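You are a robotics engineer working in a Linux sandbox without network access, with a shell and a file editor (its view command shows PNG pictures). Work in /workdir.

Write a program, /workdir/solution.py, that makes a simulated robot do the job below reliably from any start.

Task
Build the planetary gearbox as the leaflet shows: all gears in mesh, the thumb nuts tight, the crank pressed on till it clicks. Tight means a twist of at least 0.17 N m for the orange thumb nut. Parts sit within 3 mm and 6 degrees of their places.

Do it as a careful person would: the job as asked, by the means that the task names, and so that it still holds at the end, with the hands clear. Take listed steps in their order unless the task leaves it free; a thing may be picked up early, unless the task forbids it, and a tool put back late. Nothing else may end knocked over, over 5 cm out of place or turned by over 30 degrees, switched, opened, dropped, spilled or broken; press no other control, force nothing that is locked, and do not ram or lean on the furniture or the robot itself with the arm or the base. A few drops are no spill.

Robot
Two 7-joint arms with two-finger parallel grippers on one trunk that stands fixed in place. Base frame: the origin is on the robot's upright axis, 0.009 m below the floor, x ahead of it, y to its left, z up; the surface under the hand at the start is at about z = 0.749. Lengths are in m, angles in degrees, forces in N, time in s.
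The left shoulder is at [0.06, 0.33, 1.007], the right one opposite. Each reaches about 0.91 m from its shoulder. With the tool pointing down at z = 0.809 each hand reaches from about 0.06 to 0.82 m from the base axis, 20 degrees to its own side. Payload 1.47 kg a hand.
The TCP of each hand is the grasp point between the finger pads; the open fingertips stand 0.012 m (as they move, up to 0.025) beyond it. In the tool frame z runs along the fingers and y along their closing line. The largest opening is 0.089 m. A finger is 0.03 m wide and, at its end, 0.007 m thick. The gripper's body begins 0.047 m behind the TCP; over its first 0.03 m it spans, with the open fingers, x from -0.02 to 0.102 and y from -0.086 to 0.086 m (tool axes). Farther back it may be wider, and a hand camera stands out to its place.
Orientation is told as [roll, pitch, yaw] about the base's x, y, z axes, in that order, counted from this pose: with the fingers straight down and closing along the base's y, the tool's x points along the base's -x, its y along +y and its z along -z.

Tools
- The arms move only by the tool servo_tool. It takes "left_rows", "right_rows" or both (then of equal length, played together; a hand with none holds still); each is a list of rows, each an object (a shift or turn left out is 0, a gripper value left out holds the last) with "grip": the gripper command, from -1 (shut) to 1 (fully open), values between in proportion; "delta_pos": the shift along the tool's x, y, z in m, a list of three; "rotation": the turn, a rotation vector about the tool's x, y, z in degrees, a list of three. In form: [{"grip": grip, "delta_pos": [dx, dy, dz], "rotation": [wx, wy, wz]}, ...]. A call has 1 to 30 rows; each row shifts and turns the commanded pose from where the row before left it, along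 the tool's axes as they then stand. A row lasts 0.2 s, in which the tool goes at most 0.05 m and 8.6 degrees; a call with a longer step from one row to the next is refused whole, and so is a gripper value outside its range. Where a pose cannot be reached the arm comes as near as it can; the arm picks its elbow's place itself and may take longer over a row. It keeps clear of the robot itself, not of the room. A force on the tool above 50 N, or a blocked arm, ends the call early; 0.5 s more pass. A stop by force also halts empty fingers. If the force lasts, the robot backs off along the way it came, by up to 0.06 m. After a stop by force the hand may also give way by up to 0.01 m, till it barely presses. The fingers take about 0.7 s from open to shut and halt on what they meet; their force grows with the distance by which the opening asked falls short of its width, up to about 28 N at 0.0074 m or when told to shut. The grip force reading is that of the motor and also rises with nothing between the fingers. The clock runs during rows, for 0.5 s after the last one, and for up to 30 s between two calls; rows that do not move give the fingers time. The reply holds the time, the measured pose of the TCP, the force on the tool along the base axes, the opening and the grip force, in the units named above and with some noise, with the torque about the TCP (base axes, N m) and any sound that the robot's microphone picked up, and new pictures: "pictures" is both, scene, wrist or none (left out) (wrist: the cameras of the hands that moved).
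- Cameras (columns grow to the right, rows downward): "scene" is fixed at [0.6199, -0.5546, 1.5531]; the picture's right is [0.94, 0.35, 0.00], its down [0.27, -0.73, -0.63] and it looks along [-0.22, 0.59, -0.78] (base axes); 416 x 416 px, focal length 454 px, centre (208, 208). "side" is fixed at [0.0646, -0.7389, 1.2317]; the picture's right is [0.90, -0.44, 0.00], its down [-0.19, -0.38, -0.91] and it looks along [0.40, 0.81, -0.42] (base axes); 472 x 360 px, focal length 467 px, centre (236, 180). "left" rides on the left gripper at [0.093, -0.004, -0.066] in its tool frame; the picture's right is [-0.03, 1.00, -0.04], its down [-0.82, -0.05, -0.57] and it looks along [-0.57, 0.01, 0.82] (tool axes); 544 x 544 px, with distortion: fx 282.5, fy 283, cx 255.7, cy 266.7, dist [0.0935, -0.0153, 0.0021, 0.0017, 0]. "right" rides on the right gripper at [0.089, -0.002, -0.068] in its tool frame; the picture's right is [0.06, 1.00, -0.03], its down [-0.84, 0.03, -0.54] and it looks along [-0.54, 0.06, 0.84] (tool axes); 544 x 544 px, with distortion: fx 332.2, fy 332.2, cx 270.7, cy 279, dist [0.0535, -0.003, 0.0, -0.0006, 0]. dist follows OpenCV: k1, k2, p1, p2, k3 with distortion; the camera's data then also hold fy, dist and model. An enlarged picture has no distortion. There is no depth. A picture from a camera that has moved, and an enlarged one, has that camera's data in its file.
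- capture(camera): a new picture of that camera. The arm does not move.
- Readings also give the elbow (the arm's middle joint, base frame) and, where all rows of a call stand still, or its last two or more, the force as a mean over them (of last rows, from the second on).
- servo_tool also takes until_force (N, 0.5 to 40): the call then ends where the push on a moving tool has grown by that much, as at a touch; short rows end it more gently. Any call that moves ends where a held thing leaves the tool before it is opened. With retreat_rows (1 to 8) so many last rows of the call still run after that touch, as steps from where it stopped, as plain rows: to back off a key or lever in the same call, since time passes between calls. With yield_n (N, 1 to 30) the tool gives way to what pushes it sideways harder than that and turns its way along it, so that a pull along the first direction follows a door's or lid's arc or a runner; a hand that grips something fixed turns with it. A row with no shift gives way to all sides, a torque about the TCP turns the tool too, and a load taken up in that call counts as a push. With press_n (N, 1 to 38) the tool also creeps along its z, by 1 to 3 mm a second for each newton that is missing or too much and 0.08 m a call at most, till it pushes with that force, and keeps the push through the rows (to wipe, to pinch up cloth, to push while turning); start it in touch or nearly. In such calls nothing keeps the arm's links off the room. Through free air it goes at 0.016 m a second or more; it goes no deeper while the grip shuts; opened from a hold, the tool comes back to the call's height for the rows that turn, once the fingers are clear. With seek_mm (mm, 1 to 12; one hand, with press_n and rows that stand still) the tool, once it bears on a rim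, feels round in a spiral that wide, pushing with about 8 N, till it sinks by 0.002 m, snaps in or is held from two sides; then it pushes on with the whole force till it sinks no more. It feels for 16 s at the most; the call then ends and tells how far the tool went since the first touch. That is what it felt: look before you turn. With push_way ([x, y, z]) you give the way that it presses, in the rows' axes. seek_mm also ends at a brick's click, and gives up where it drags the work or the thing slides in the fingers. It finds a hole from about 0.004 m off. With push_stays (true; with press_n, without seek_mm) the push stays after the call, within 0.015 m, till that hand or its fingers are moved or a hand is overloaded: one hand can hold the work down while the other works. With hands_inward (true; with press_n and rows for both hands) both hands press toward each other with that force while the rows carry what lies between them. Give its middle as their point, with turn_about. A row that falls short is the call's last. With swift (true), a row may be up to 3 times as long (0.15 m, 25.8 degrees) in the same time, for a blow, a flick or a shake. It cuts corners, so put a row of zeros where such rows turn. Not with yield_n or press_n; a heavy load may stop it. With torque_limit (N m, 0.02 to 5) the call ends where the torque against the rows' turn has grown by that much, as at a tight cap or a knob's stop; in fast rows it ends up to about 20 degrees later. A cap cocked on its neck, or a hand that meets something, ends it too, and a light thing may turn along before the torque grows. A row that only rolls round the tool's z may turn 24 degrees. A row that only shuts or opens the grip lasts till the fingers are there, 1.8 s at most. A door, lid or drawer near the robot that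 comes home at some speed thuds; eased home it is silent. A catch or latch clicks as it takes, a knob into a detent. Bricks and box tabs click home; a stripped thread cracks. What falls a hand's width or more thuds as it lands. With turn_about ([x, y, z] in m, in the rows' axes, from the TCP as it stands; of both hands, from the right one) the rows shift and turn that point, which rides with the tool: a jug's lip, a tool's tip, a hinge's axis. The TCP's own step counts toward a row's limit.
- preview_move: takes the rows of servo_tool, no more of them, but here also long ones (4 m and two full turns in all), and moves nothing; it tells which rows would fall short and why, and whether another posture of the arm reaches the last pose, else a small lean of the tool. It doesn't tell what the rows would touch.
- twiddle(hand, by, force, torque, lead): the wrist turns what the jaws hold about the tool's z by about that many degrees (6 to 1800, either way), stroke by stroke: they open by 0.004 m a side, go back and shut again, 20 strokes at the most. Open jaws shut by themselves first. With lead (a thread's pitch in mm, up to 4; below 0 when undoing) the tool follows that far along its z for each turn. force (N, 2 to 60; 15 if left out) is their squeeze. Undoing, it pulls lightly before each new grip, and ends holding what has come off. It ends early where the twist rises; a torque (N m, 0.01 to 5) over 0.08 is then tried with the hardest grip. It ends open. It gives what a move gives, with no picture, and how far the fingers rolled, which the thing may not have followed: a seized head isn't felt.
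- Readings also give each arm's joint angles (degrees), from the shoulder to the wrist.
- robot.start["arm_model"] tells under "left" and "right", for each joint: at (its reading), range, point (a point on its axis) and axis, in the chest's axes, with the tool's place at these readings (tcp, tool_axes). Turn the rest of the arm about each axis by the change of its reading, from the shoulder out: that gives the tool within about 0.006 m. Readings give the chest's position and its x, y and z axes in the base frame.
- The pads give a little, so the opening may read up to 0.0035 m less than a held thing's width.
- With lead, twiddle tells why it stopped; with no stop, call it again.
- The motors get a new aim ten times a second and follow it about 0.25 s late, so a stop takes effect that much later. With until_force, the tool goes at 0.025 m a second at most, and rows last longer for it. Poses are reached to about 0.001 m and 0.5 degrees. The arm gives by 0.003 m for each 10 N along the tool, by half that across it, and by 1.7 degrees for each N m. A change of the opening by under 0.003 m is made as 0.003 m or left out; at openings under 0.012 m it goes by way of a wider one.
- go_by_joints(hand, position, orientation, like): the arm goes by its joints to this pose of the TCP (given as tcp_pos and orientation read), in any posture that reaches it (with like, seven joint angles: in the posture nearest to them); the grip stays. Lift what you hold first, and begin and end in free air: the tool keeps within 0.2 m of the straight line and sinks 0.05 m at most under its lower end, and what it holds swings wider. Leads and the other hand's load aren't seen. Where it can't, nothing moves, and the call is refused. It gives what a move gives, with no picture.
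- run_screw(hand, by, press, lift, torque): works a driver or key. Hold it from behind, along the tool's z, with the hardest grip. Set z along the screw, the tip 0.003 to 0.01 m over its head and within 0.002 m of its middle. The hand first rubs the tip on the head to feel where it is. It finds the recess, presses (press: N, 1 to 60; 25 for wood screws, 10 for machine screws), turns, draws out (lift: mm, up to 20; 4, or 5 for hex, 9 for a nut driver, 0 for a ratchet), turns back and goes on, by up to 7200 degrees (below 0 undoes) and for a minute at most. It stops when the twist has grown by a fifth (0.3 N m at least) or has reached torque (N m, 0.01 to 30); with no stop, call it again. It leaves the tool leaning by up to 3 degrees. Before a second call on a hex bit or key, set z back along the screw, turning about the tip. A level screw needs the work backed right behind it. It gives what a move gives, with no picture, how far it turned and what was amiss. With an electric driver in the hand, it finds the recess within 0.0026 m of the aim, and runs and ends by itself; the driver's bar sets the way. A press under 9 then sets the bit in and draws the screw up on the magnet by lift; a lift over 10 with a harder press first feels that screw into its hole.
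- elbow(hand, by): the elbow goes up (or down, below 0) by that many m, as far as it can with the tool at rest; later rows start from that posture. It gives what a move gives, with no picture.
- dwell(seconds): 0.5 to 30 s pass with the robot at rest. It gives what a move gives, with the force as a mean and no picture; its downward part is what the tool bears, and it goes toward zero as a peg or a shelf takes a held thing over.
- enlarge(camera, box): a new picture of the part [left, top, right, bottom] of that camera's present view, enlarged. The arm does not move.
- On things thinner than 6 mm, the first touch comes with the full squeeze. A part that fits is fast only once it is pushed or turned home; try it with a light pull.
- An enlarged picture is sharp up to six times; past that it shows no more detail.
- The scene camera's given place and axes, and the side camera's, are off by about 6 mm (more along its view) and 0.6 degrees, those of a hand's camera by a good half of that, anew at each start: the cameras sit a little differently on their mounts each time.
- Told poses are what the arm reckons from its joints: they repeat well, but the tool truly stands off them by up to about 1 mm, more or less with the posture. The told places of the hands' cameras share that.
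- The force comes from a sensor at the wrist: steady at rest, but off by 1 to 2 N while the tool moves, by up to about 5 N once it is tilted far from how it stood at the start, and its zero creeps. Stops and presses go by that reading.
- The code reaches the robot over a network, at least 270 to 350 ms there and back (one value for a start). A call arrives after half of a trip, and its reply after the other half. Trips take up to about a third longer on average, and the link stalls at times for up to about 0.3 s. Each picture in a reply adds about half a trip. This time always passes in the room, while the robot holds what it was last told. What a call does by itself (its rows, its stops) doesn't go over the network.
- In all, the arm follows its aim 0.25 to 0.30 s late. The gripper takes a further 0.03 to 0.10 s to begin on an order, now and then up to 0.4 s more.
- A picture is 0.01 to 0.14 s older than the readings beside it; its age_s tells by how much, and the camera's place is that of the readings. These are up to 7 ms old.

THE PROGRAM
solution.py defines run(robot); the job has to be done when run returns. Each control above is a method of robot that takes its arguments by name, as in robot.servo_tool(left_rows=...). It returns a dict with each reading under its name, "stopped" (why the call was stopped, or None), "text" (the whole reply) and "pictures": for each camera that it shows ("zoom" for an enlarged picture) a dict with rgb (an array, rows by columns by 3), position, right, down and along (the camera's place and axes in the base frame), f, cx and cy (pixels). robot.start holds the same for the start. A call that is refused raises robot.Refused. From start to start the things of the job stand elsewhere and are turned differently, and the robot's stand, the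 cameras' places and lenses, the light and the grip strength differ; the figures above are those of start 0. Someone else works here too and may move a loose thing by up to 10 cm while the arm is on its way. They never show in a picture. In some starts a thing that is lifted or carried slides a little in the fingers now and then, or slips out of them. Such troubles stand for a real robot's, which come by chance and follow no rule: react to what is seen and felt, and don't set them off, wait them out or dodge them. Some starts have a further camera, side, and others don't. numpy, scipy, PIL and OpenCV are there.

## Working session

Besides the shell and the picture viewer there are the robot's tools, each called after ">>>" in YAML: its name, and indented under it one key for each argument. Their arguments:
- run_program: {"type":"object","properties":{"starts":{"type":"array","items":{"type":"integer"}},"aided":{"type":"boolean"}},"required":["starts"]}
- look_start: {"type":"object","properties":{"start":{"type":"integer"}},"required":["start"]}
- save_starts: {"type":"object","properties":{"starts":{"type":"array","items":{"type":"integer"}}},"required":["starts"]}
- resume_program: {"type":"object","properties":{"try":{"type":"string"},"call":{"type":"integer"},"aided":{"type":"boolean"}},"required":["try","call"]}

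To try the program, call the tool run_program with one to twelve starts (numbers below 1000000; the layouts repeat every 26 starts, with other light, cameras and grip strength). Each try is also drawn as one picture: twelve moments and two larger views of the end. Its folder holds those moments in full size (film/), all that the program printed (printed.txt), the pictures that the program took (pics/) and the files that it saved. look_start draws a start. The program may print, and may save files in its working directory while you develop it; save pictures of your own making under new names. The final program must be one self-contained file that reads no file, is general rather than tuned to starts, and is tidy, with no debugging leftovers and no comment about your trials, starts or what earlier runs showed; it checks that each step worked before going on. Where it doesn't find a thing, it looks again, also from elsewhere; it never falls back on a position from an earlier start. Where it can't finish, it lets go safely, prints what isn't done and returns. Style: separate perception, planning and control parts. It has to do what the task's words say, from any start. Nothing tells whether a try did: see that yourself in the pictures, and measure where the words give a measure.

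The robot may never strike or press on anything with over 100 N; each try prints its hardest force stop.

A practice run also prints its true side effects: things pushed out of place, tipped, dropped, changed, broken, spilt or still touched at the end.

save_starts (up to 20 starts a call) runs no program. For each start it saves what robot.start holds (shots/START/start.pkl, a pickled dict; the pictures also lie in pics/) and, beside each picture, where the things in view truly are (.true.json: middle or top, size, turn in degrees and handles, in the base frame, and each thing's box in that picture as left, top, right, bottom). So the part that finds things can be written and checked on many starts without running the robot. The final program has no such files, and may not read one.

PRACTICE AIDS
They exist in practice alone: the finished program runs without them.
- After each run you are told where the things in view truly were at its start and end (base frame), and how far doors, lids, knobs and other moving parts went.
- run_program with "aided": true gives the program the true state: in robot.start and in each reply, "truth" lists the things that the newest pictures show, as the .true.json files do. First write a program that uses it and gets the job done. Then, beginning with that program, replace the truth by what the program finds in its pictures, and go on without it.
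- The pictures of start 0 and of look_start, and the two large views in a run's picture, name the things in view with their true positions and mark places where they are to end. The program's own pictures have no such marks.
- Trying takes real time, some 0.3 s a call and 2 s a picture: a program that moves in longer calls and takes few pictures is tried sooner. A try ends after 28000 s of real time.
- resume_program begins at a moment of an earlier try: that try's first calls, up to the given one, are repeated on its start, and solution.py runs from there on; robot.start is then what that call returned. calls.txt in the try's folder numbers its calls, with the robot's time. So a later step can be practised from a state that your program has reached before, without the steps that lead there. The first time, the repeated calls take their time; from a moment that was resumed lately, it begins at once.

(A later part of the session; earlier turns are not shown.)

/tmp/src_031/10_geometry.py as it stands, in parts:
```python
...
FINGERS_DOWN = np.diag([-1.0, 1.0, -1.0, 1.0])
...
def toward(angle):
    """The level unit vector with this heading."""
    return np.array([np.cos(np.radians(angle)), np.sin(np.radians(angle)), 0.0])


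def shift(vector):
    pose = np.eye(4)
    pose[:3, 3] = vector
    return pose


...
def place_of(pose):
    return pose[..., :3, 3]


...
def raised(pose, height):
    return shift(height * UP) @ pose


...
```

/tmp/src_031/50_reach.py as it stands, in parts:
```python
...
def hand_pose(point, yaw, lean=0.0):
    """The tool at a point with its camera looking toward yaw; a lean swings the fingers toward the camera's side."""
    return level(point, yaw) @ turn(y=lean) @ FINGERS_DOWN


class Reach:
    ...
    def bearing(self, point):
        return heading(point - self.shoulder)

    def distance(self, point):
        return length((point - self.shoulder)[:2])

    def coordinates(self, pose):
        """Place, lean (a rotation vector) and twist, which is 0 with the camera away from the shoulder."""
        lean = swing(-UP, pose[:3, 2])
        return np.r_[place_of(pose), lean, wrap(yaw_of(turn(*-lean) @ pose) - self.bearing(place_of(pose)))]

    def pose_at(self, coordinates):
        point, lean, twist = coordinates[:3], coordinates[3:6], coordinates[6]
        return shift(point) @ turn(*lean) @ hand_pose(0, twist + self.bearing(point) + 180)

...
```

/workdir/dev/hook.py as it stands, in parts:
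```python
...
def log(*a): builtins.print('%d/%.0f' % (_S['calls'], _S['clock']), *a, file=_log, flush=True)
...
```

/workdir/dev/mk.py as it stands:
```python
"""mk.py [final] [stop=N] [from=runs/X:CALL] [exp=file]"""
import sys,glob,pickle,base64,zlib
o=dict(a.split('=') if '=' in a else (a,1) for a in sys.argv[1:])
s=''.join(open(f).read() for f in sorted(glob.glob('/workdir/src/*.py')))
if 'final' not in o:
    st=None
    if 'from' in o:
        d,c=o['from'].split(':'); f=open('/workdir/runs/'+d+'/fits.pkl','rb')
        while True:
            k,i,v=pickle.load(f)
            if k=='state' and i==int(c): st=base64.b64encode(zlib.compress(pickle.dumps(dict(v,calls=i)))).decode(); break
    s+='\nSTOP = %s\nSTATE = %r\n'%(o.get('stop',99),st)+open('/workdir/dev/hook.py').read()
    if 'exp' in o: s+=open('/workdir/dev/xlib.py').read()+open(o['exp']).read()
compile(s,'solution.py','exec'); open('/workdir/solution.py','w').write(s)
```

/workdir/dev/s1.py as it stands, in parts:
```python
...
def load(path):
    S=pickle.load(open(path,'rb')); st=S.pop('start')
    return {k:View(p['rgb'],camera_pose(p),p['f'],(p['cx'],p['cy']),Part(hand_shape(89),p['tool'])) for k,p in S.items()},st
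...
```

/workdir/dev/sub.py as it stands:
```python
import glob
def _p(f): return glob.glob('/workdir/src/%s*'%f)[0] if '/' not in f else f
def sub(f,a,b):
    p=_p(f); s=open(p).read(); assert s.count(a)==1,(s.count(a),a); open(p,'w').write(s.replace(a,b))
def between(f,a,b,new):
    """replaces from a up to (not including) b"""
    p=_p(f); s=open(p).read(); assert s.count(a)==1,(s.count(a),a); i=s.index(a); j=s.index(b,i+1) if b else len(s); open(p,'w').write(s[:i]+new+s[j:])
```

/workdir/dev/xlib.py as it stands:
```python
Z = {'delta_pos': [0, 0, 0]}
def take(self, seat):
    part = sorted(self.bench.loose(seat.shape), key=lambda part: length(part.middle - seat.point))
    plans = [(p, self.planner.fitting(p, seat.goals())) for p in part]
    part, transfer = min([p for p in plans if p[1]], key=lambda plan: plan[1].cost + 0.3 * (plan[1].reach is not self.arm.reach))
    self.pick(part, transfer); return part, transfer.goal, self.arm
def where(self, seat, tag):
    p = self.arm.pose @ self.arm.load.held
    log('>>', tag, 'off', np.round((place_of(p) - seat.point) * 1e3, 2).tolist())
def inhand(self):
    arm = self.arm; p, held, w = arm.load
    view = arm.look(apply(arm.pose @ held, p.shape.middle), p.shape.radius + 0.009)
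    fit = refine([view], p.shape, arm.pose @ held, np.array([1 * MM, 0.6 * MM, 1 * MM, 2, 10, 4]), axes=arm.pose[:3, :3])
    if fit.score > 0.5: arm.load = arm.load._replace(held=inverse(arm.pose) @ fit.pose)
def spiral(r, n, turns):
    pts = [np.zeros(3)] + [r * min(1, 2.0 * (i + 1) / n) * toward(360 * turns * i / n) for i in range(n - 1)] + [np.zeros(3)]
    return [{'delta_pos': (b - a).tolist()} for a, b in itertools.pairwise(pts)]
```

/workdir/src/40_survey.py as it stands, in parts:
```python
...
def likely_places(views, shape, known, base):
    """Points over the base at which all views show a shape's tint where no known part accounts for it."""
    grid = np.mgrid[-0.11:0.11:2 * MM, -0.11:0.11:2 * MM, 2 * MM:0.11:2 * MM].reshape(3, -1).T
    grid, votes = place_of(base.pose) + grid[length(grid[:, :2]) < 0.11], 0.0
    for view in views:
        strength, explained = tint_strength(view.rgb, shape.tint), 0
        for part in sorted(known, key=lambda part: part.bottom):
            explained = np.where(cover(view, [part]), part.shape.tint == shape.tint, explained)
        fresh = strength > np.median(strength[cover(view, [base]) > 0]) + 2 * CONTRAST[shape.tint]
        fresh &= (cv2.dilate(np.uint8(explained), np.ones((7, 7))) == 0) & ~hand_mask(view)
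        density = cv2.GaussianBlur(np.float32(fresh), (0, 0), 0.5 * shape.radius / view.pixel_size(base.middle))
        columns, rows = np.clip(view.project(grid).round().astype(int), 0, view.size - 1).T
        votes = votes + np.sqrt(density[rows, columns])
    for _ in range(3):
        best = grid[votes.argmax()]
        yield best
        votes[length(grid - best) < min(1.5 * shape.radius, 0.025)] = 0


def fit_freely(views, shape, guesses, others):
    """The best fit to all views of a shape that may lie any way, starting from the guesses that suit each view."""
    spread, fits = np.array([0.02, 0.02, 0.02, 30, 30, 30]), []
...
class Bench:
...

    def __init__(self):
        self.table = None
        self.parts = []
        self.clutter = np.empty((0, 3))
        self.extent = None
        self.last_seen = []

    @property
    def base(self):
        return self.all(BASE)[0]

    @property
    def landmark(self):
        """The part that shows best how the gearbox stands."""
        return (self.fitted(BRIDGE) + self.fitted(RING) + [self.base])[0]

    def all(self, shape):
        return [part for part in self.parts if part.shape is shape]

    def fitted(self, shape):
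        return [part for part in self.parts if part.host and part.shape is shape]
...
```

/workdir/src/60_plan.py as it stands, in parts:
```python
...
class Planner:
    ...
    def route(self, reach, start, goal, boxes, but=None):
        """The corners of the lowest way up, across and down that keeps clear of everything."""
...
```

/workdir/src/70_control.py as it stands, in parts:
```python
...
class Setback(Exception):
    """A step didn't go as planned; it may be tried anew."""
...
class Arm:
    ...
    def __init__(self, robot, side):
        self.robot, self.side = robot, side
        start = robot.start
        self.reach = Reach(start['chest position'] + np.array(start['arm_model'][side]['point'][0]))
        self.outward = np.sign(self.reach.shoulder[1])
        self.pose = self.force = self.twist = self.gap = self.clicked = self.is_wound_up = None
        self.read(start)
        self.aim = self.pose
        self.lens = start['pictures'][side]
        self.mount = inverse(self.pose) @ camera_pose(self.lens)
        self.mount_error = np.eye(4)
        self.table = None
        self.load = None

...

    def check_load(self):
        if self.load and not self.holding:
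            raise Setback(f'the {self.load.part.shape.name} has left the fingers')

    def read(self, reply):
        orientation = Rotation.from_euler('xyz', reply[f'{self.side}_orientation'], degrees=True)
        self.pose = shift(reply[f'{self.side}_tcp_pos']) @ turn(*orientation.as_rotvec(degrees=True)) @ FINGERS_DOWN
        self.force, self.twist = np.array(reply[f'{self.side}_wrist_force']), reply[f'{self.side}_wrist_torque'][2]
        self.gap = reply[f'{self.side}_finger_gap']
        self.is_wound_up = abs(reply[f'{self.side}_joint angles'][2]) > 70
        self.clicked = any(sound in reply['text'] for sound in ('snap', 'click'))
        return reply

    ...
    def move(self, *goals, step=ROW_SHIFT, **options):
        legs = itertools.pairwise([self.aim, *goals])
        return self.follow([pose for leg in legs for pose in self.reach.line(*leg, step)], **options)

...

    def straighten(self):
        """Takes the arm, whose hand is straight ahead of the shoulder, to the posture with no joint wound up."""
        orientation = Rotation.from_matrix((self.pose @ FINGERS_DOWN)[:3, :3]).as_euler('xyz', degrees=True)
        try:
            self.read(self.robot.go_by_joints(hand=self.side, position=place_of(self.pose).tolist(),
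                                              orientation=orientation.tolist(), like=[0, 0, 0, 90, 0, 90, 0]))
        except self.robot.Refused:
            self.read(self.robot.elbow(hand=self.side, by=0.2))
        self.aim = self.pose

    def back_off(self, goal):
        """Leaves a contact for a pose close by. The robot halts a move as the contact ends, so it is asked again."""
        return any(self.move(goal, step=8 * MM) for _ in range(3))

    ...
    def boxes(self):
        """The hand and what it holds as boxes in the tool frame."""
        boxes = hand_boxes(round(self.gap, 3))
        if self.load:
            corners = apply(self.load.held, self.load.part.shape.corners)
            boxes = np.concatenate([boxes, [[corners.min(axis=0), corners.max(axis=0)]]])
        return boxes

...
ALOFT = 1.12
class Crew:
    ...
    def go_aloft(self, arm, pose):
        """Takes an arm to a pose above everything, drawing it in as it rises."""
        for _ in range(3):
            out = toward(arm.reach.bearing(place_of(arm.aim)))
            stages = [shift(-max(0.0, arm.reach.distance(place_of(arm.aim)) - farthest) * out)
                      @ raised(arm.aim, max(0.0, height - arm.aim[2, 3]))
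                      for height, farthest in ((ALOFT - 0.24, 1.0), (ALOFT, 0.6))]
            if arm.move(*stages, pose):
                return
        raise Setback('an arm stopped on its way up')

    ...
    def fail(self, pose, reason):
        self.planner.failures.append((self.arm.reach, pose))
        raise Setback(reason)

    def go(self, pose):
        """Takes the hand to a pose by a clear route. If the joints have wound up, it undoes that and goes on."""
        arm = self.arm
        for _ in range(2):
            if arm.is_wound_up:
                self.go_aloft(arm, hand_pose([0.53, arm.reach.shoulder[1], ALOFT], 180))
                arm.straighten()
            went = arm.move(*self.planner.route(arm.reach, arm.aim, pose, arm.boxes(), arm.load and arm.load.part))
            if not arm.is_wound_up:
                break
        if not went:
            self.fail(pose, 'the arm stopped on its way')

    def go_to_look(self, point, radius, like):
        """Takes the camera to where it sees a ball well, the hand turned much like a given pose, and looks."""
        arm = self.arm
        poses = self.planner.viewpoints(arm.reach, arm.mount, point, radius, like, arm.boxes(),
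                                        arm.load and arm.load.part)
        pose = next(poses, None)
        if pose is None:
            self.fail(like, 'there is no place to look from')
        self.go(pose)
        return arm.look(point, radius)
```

View /workdir/runs/033_start5/film.png

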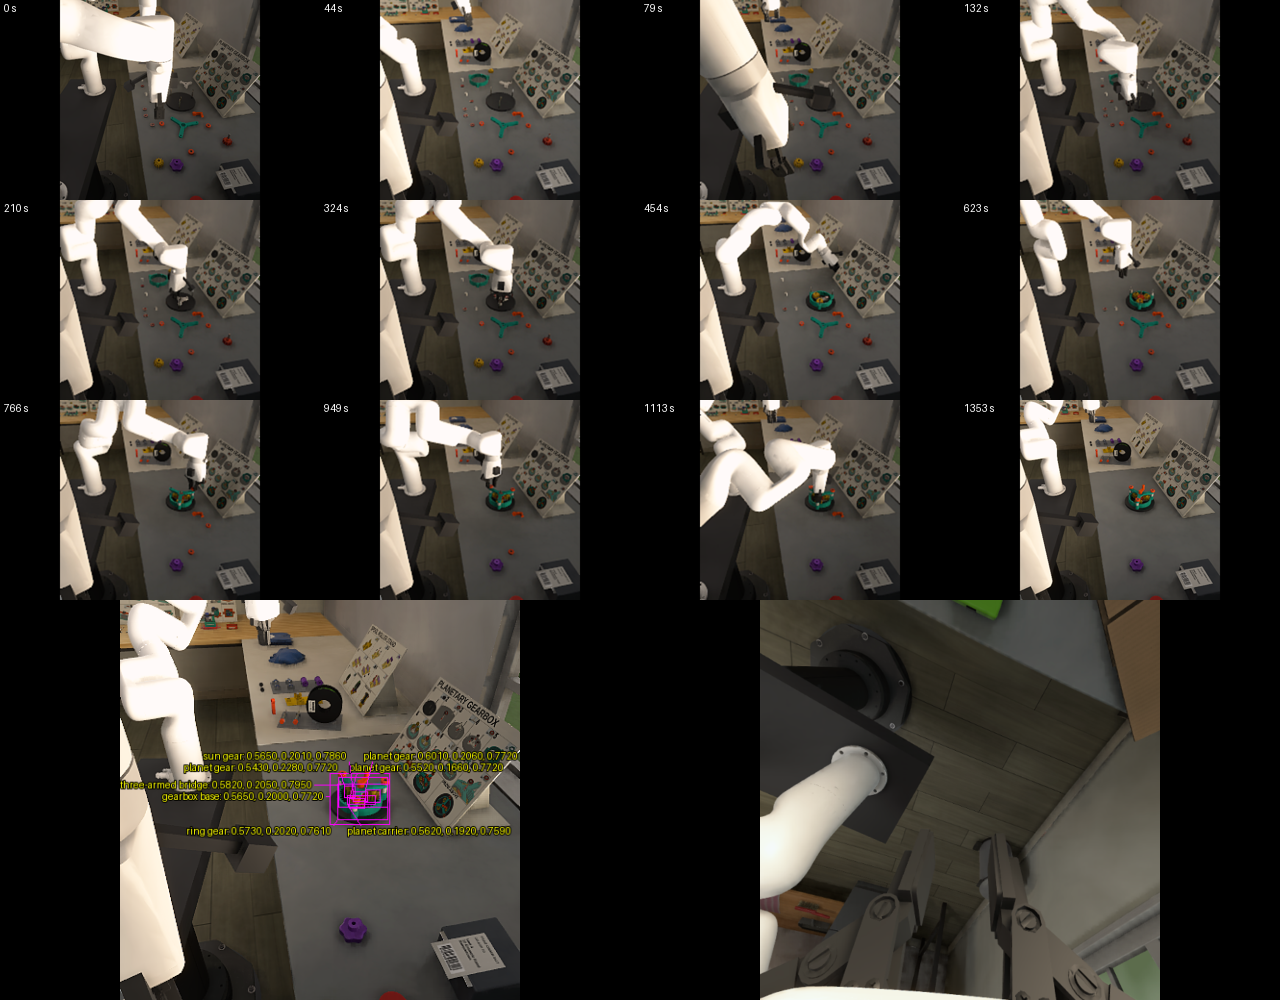

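```bash
cd /workdir && cat > dev/J <<'E'
#!/bin/bash
d=${1/_start/_}; d=${d/_/_start}
awk -F/ -v a=${2:-0} -v b=${3:-99999} '($1+0>=a && $1+0<=b)' /workdir/runs/$d/log.txt | grep -E " J |SETB" | grep -v "until_force\|torque_limit\|dwell" | sed -E 's#^([0-9]+)/[0-9]+ #\1 #; s/F \[.*gap[0-9.]+//; s/\{.*\}//; s/\.[0-9]*//g; s/ +/ /g; s/servo //; s/(left|right) hand out of reach, approached as far as the arm can/OOR/' | grep -v " [lr] 1 " | cut -c1-${W:-200}
E
chmod +x dev/J; dev/J 033_5 591 604;  dev/J 033_5 640 700
```

```text
593 l 18 [299 499 385] [ 0 0 149] J -148 52 144 120 -28 103 -30
594 r 10 [ 531 -330 386] [ 0 0 179] J -66 53 115 88 -51 111 38
595 go_by r 0 [ 531 -330 387] [ 0 -0 179] J -22 0 22 92 0 88 0
596 r 11 [ 556 -198 105] [ 0 0 -102] J -12 20 28 117 -12 46 -54
599 r 3 [ 572 -147 52] [ 0 0 -101] J -4 31 25 110 -19 42 -46
603 r 10 [543 134 133] [ 0 0 -91] J 26 49 29 67 -24 69 -34
641 r 3 [496 162 170] [ 0 -0 153] J 47 42 2 68 -2 71 75
645 r 23 [ 298 -499 386] [ 0 0 -150] J 25 -48 -34 121 -25 100 -34
646 l 10 [529 329 386] [ 0 0 179] J -133 1 133 92 0 88 0
647 go_by l 0 [529 328 386] [ 0 0 179] J -132 1 132 92 0 88 0
648 l 13 [644 125 100] [ 0 -0 92] J -138 -40 151 87 22 58 -81
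649 l 22 [529 330 385] [ 0 0 -179] J -120 2 121 93 -2 88 1
650 go_by l 0 [528 330 385] [ 0 0 -179] J -176 1 176 93 0 88 0
651 l 13 [646 124 101 ] [ 0 -0 92] J -139 -41 151 86 21 59 -80
654 l 22 [529 330 384] [ 0 0 179] J -119 2 120 93 -2 88 1
655 go_by l 0 [529 330 384] [ 0 0 179] J -176 1 176 93 0 88 0
656 l 14 [648 81 62 ] [ 0 -10 92] J -135 -52 150 74 15 64 -70
657 l 23 [613 96 374] [ -0 -10 92] OOR: row 10 (row 10: the arm is stretched; short by 0 m and 0 degrees) J -146 -49 150 21 14 116 -70
658 l 15 [612 97 376] [ 0 -10 92] OOR: row 2 (row 2: the arm is stretched; short by 0 m and 0 degrees) J -146 -49 150 22 14 116 -70
659 l 15 [612 98 377] [ -0 -10 92] OOR: row 2 (row 2: the arm is stretched; short by 0 m and 0 degrees) J -146 -48 150 22 13 116 -70
659 SETBACK an arm stopped on its way up
660 l 15 [611 98 378] [ 0 -10 92] OOR: row 2 (row 2: the arm is stretched; short by 0 m and 0 degrees) J -147 -50 150 20 14 117 -70
661 l 15 [610 99 381] [ -0 -10 92] OOR: row 2 (row 2: the arm is stretched; short by 0 m and 0 degrees) J -146 -49 150 21 13 116 -70
662 l 15 [531 330 385] [ 0 -0 179] J -128 0 128 92 0 88 0
663 go_by l 0 [531 330 385] [ 0 -0 179] J -128 0 128 92 0 88 0
664 l 13 [644 125 100] [ 0 0 92] J -137 -41 148 87 24 59 -82
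665 l 22 [529 329 384] [ 0 0 180 ] J -120 2 121 93 -2 88 1
666 go_by l 0 [529 328 385 ] [ 0 0 179] J -153 1 154 93 0 88 0
667 l 13 [646 125 101] [ 0 -0 92] J -139 -41 151 86 22 59 -81
669 l 22 [529 330 384] [ 0 0 -179] J -118 2 119 93 -2 88 2
670 go_by l 0 [529 330 384] [ 0 0 -179] J -145 1 145 93 0 88 1
671 l 14 [647 82 60] [ 0 -9 92] J -136 -51 152 75 14 63 -69
672 l 23 [613 96 377] [-0 -9 92] OOR: row 10 (row 10: the arm is stretched; short by 0 m and 0 degrees) J -145 -48 148 24 15 114 -70
673 l 15 [612 97 378] [ 0 -9 92] OOR: row 2 (row 2: the arm is stretched; short by 0 m and 0 degrees) J -145 -47 148 24 15 115 -70
674 l 15 [531 329 385 ] [ 0 -0 179] J -126 0 126 92 0 88 0
675 go_by l 0 [532 330 384] [ 0 -0 179] J -126 0 126 92 0 88 0
676 l 14 [648 82 61] [ -0 -10 92] J -135 -52 151 75 15 63 -70
680 l 23 [614 96 375] [ 0 -10 92] OOR: row 10 (row 10: the arm is stretched; short by 0 m and 0 degrees) J -146 -47 151 26 12 114 -70
681 l 15 [613 97 377] [ -0 -10 92] OOR: row 2 (row 2: the arm is stretched; short by 0 m and 0 degrees) J -145 -46 151 26 12 113 -70
682 l 15 [612 98 379] [ 0 -9 92] OOR: row 2 (row 2: the arm is stretched; short by 0 m and 0 degrees) J -146 -47 154 25 10 114 -69
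682 SETBACK an arm stopped on its way up
683 l 15 [530 330 385] [ 0 -0 180 ] J -124 1 124 92 -1 88 0
684 go_by l 0 [530 329 386] [ 0 -0 179] J -124 1 124 92 0 89 0
685 l 14 [578 -40 56] [ -0 56 144] J -98 -47 133 112 160 27 -129
686 l 20 [529 330 385] [ -0 0 -179] J -50 -2 50 93 1 88 -1
687 go_by l 0 [529 329 385] [ -0 0 -179] J -15 -1 15 93 0 88 0
688 l 14 [577 -41 57] [ -0 57 144] J 4 54 42 122 19 -49 -43
691 l 4 [557 -26 43] [ -0 57 144 ] J 2 56 42 126 16 -54 -42
692 l 15 [562 -77 106] [ 0 0 -129 ] J 68 51 -45 76 36 67 71
695 l 2 [574 -59 70] [ -0 0 -127 ] J 66 54 -43 77 38 64 70
699 l 9 [563 201 138] [ 0 -0 -121] J 68 29 -61 112 30 57 52
```

```bash
cd /workdir && cat > /tmp/e6.py <<'E'
exec(open('/workdir/dev/sub.py').read())
sub('70',"self.clicked = self.is_wound_up = None","self.clicked = self.angles = None")
sub('70','''        self.is_wound_up = abs(reply[f'{self.side}_joint angles'][2]) > 70
''','')
sub('70',"self.gap = reply[f'{self.side}_finger_gap']","self.gap, self.angles = reply[f'{self.side}_finger_gap'], np.radians(reply[f'{self.side}_joint angles'])")
sub('70','''    def check_load(self):''','''    @property
    def is_wound_up(self):
        """Whether the shoulder has turned so far against its limits that the elbow hangs out to one side."""
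        return abs(np.sin(self.angles[1]) * np.sin(self.angles[2])) > 0.65

    def check_load(self):''')
between('70',"    def straighten(self):","    def back_off(",'''    def unwind_to(self, pose):
        """Goes by the joints to a pose straight ahead of the shoulder, and so into the posture with the elbow up."""
        orientation = Rotation.from_matrix((pose @ FINGERS_DOWN)[:3, :3]).as_euler('xyz', degrees=True)
        try:
            self.read(self.robot.go_by_joints(hand=self.side, position=place_of(pose).tolist(),
                                              orientation=orientation.tolist(), like=[0, 20, 0, 68, 0, 92, 0]))
        except self.robot.Refused:
            self.read(self.robot.elbow(hand=self.side, by=0.2))
        self.aim = self.pose

''')
between('70',"        for _ in range(3):\n            out = toward","        raise Setback('an arm stopped on its way up')",'''        for _ in range(3):
            point, stage = place_of(arm.aim), arm.reach.coordinates(arm.aim)
            drawn_in = point - max(0.0, arm.reach.distance(point) - 0.57) * toward(arm.reach.bearing(point))
            stage[:6] = *drawn_in[:2], ALOFT, 0, 0, 0
            way_up = [raised(arm.aim, max(0.0, ALOFT - 0.24 - point[2])), arm.reach.pose_at(stage)]
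            if arm.move(*way_up * (arm.height < ALOFT - 0.02).item(), pose):
                return
''')
sub('70',"            if arm.move(*way_up * (arm.height < ALOFT - 0.02).item(), pose):","            if arm.move(*(way_up if point[2] < ALOFT - 0.02 else ()), pose):")
between('70',"    def go(self, pose):","    def go_to_look",'''    def unwind(self):
        ahead = hand_pose([0.53, self.arm.reach.shoulder[1], ALOFT], 180)
        self.go_aloft(self.arm, ahead)
        self.arm.unwind_to(shift([0.09, 0, 0]) @ ahead)

    def go(self, pose):
        """Takes the hand to a pose by a clear route. An arm that winds up on the way is unwound and sent again,
        unless it has got there with a load."""
        arm = self.arm
        for last_try in (False, True):
            went = arm.move(*self.planner.route(arm.reach, arm.aim, pose, arm.boxes(), arm.load and arm.load.part))
            if last_try or not arm.is_wound_up or (went and arm.load):
                break
            self.unwind()
        if not went:
            self.fail(pose, 'the arm stopped on its way')

''')
E
python3 /tmp/e6.py; python3 dev/mk.py
```

```text
(no output)
```

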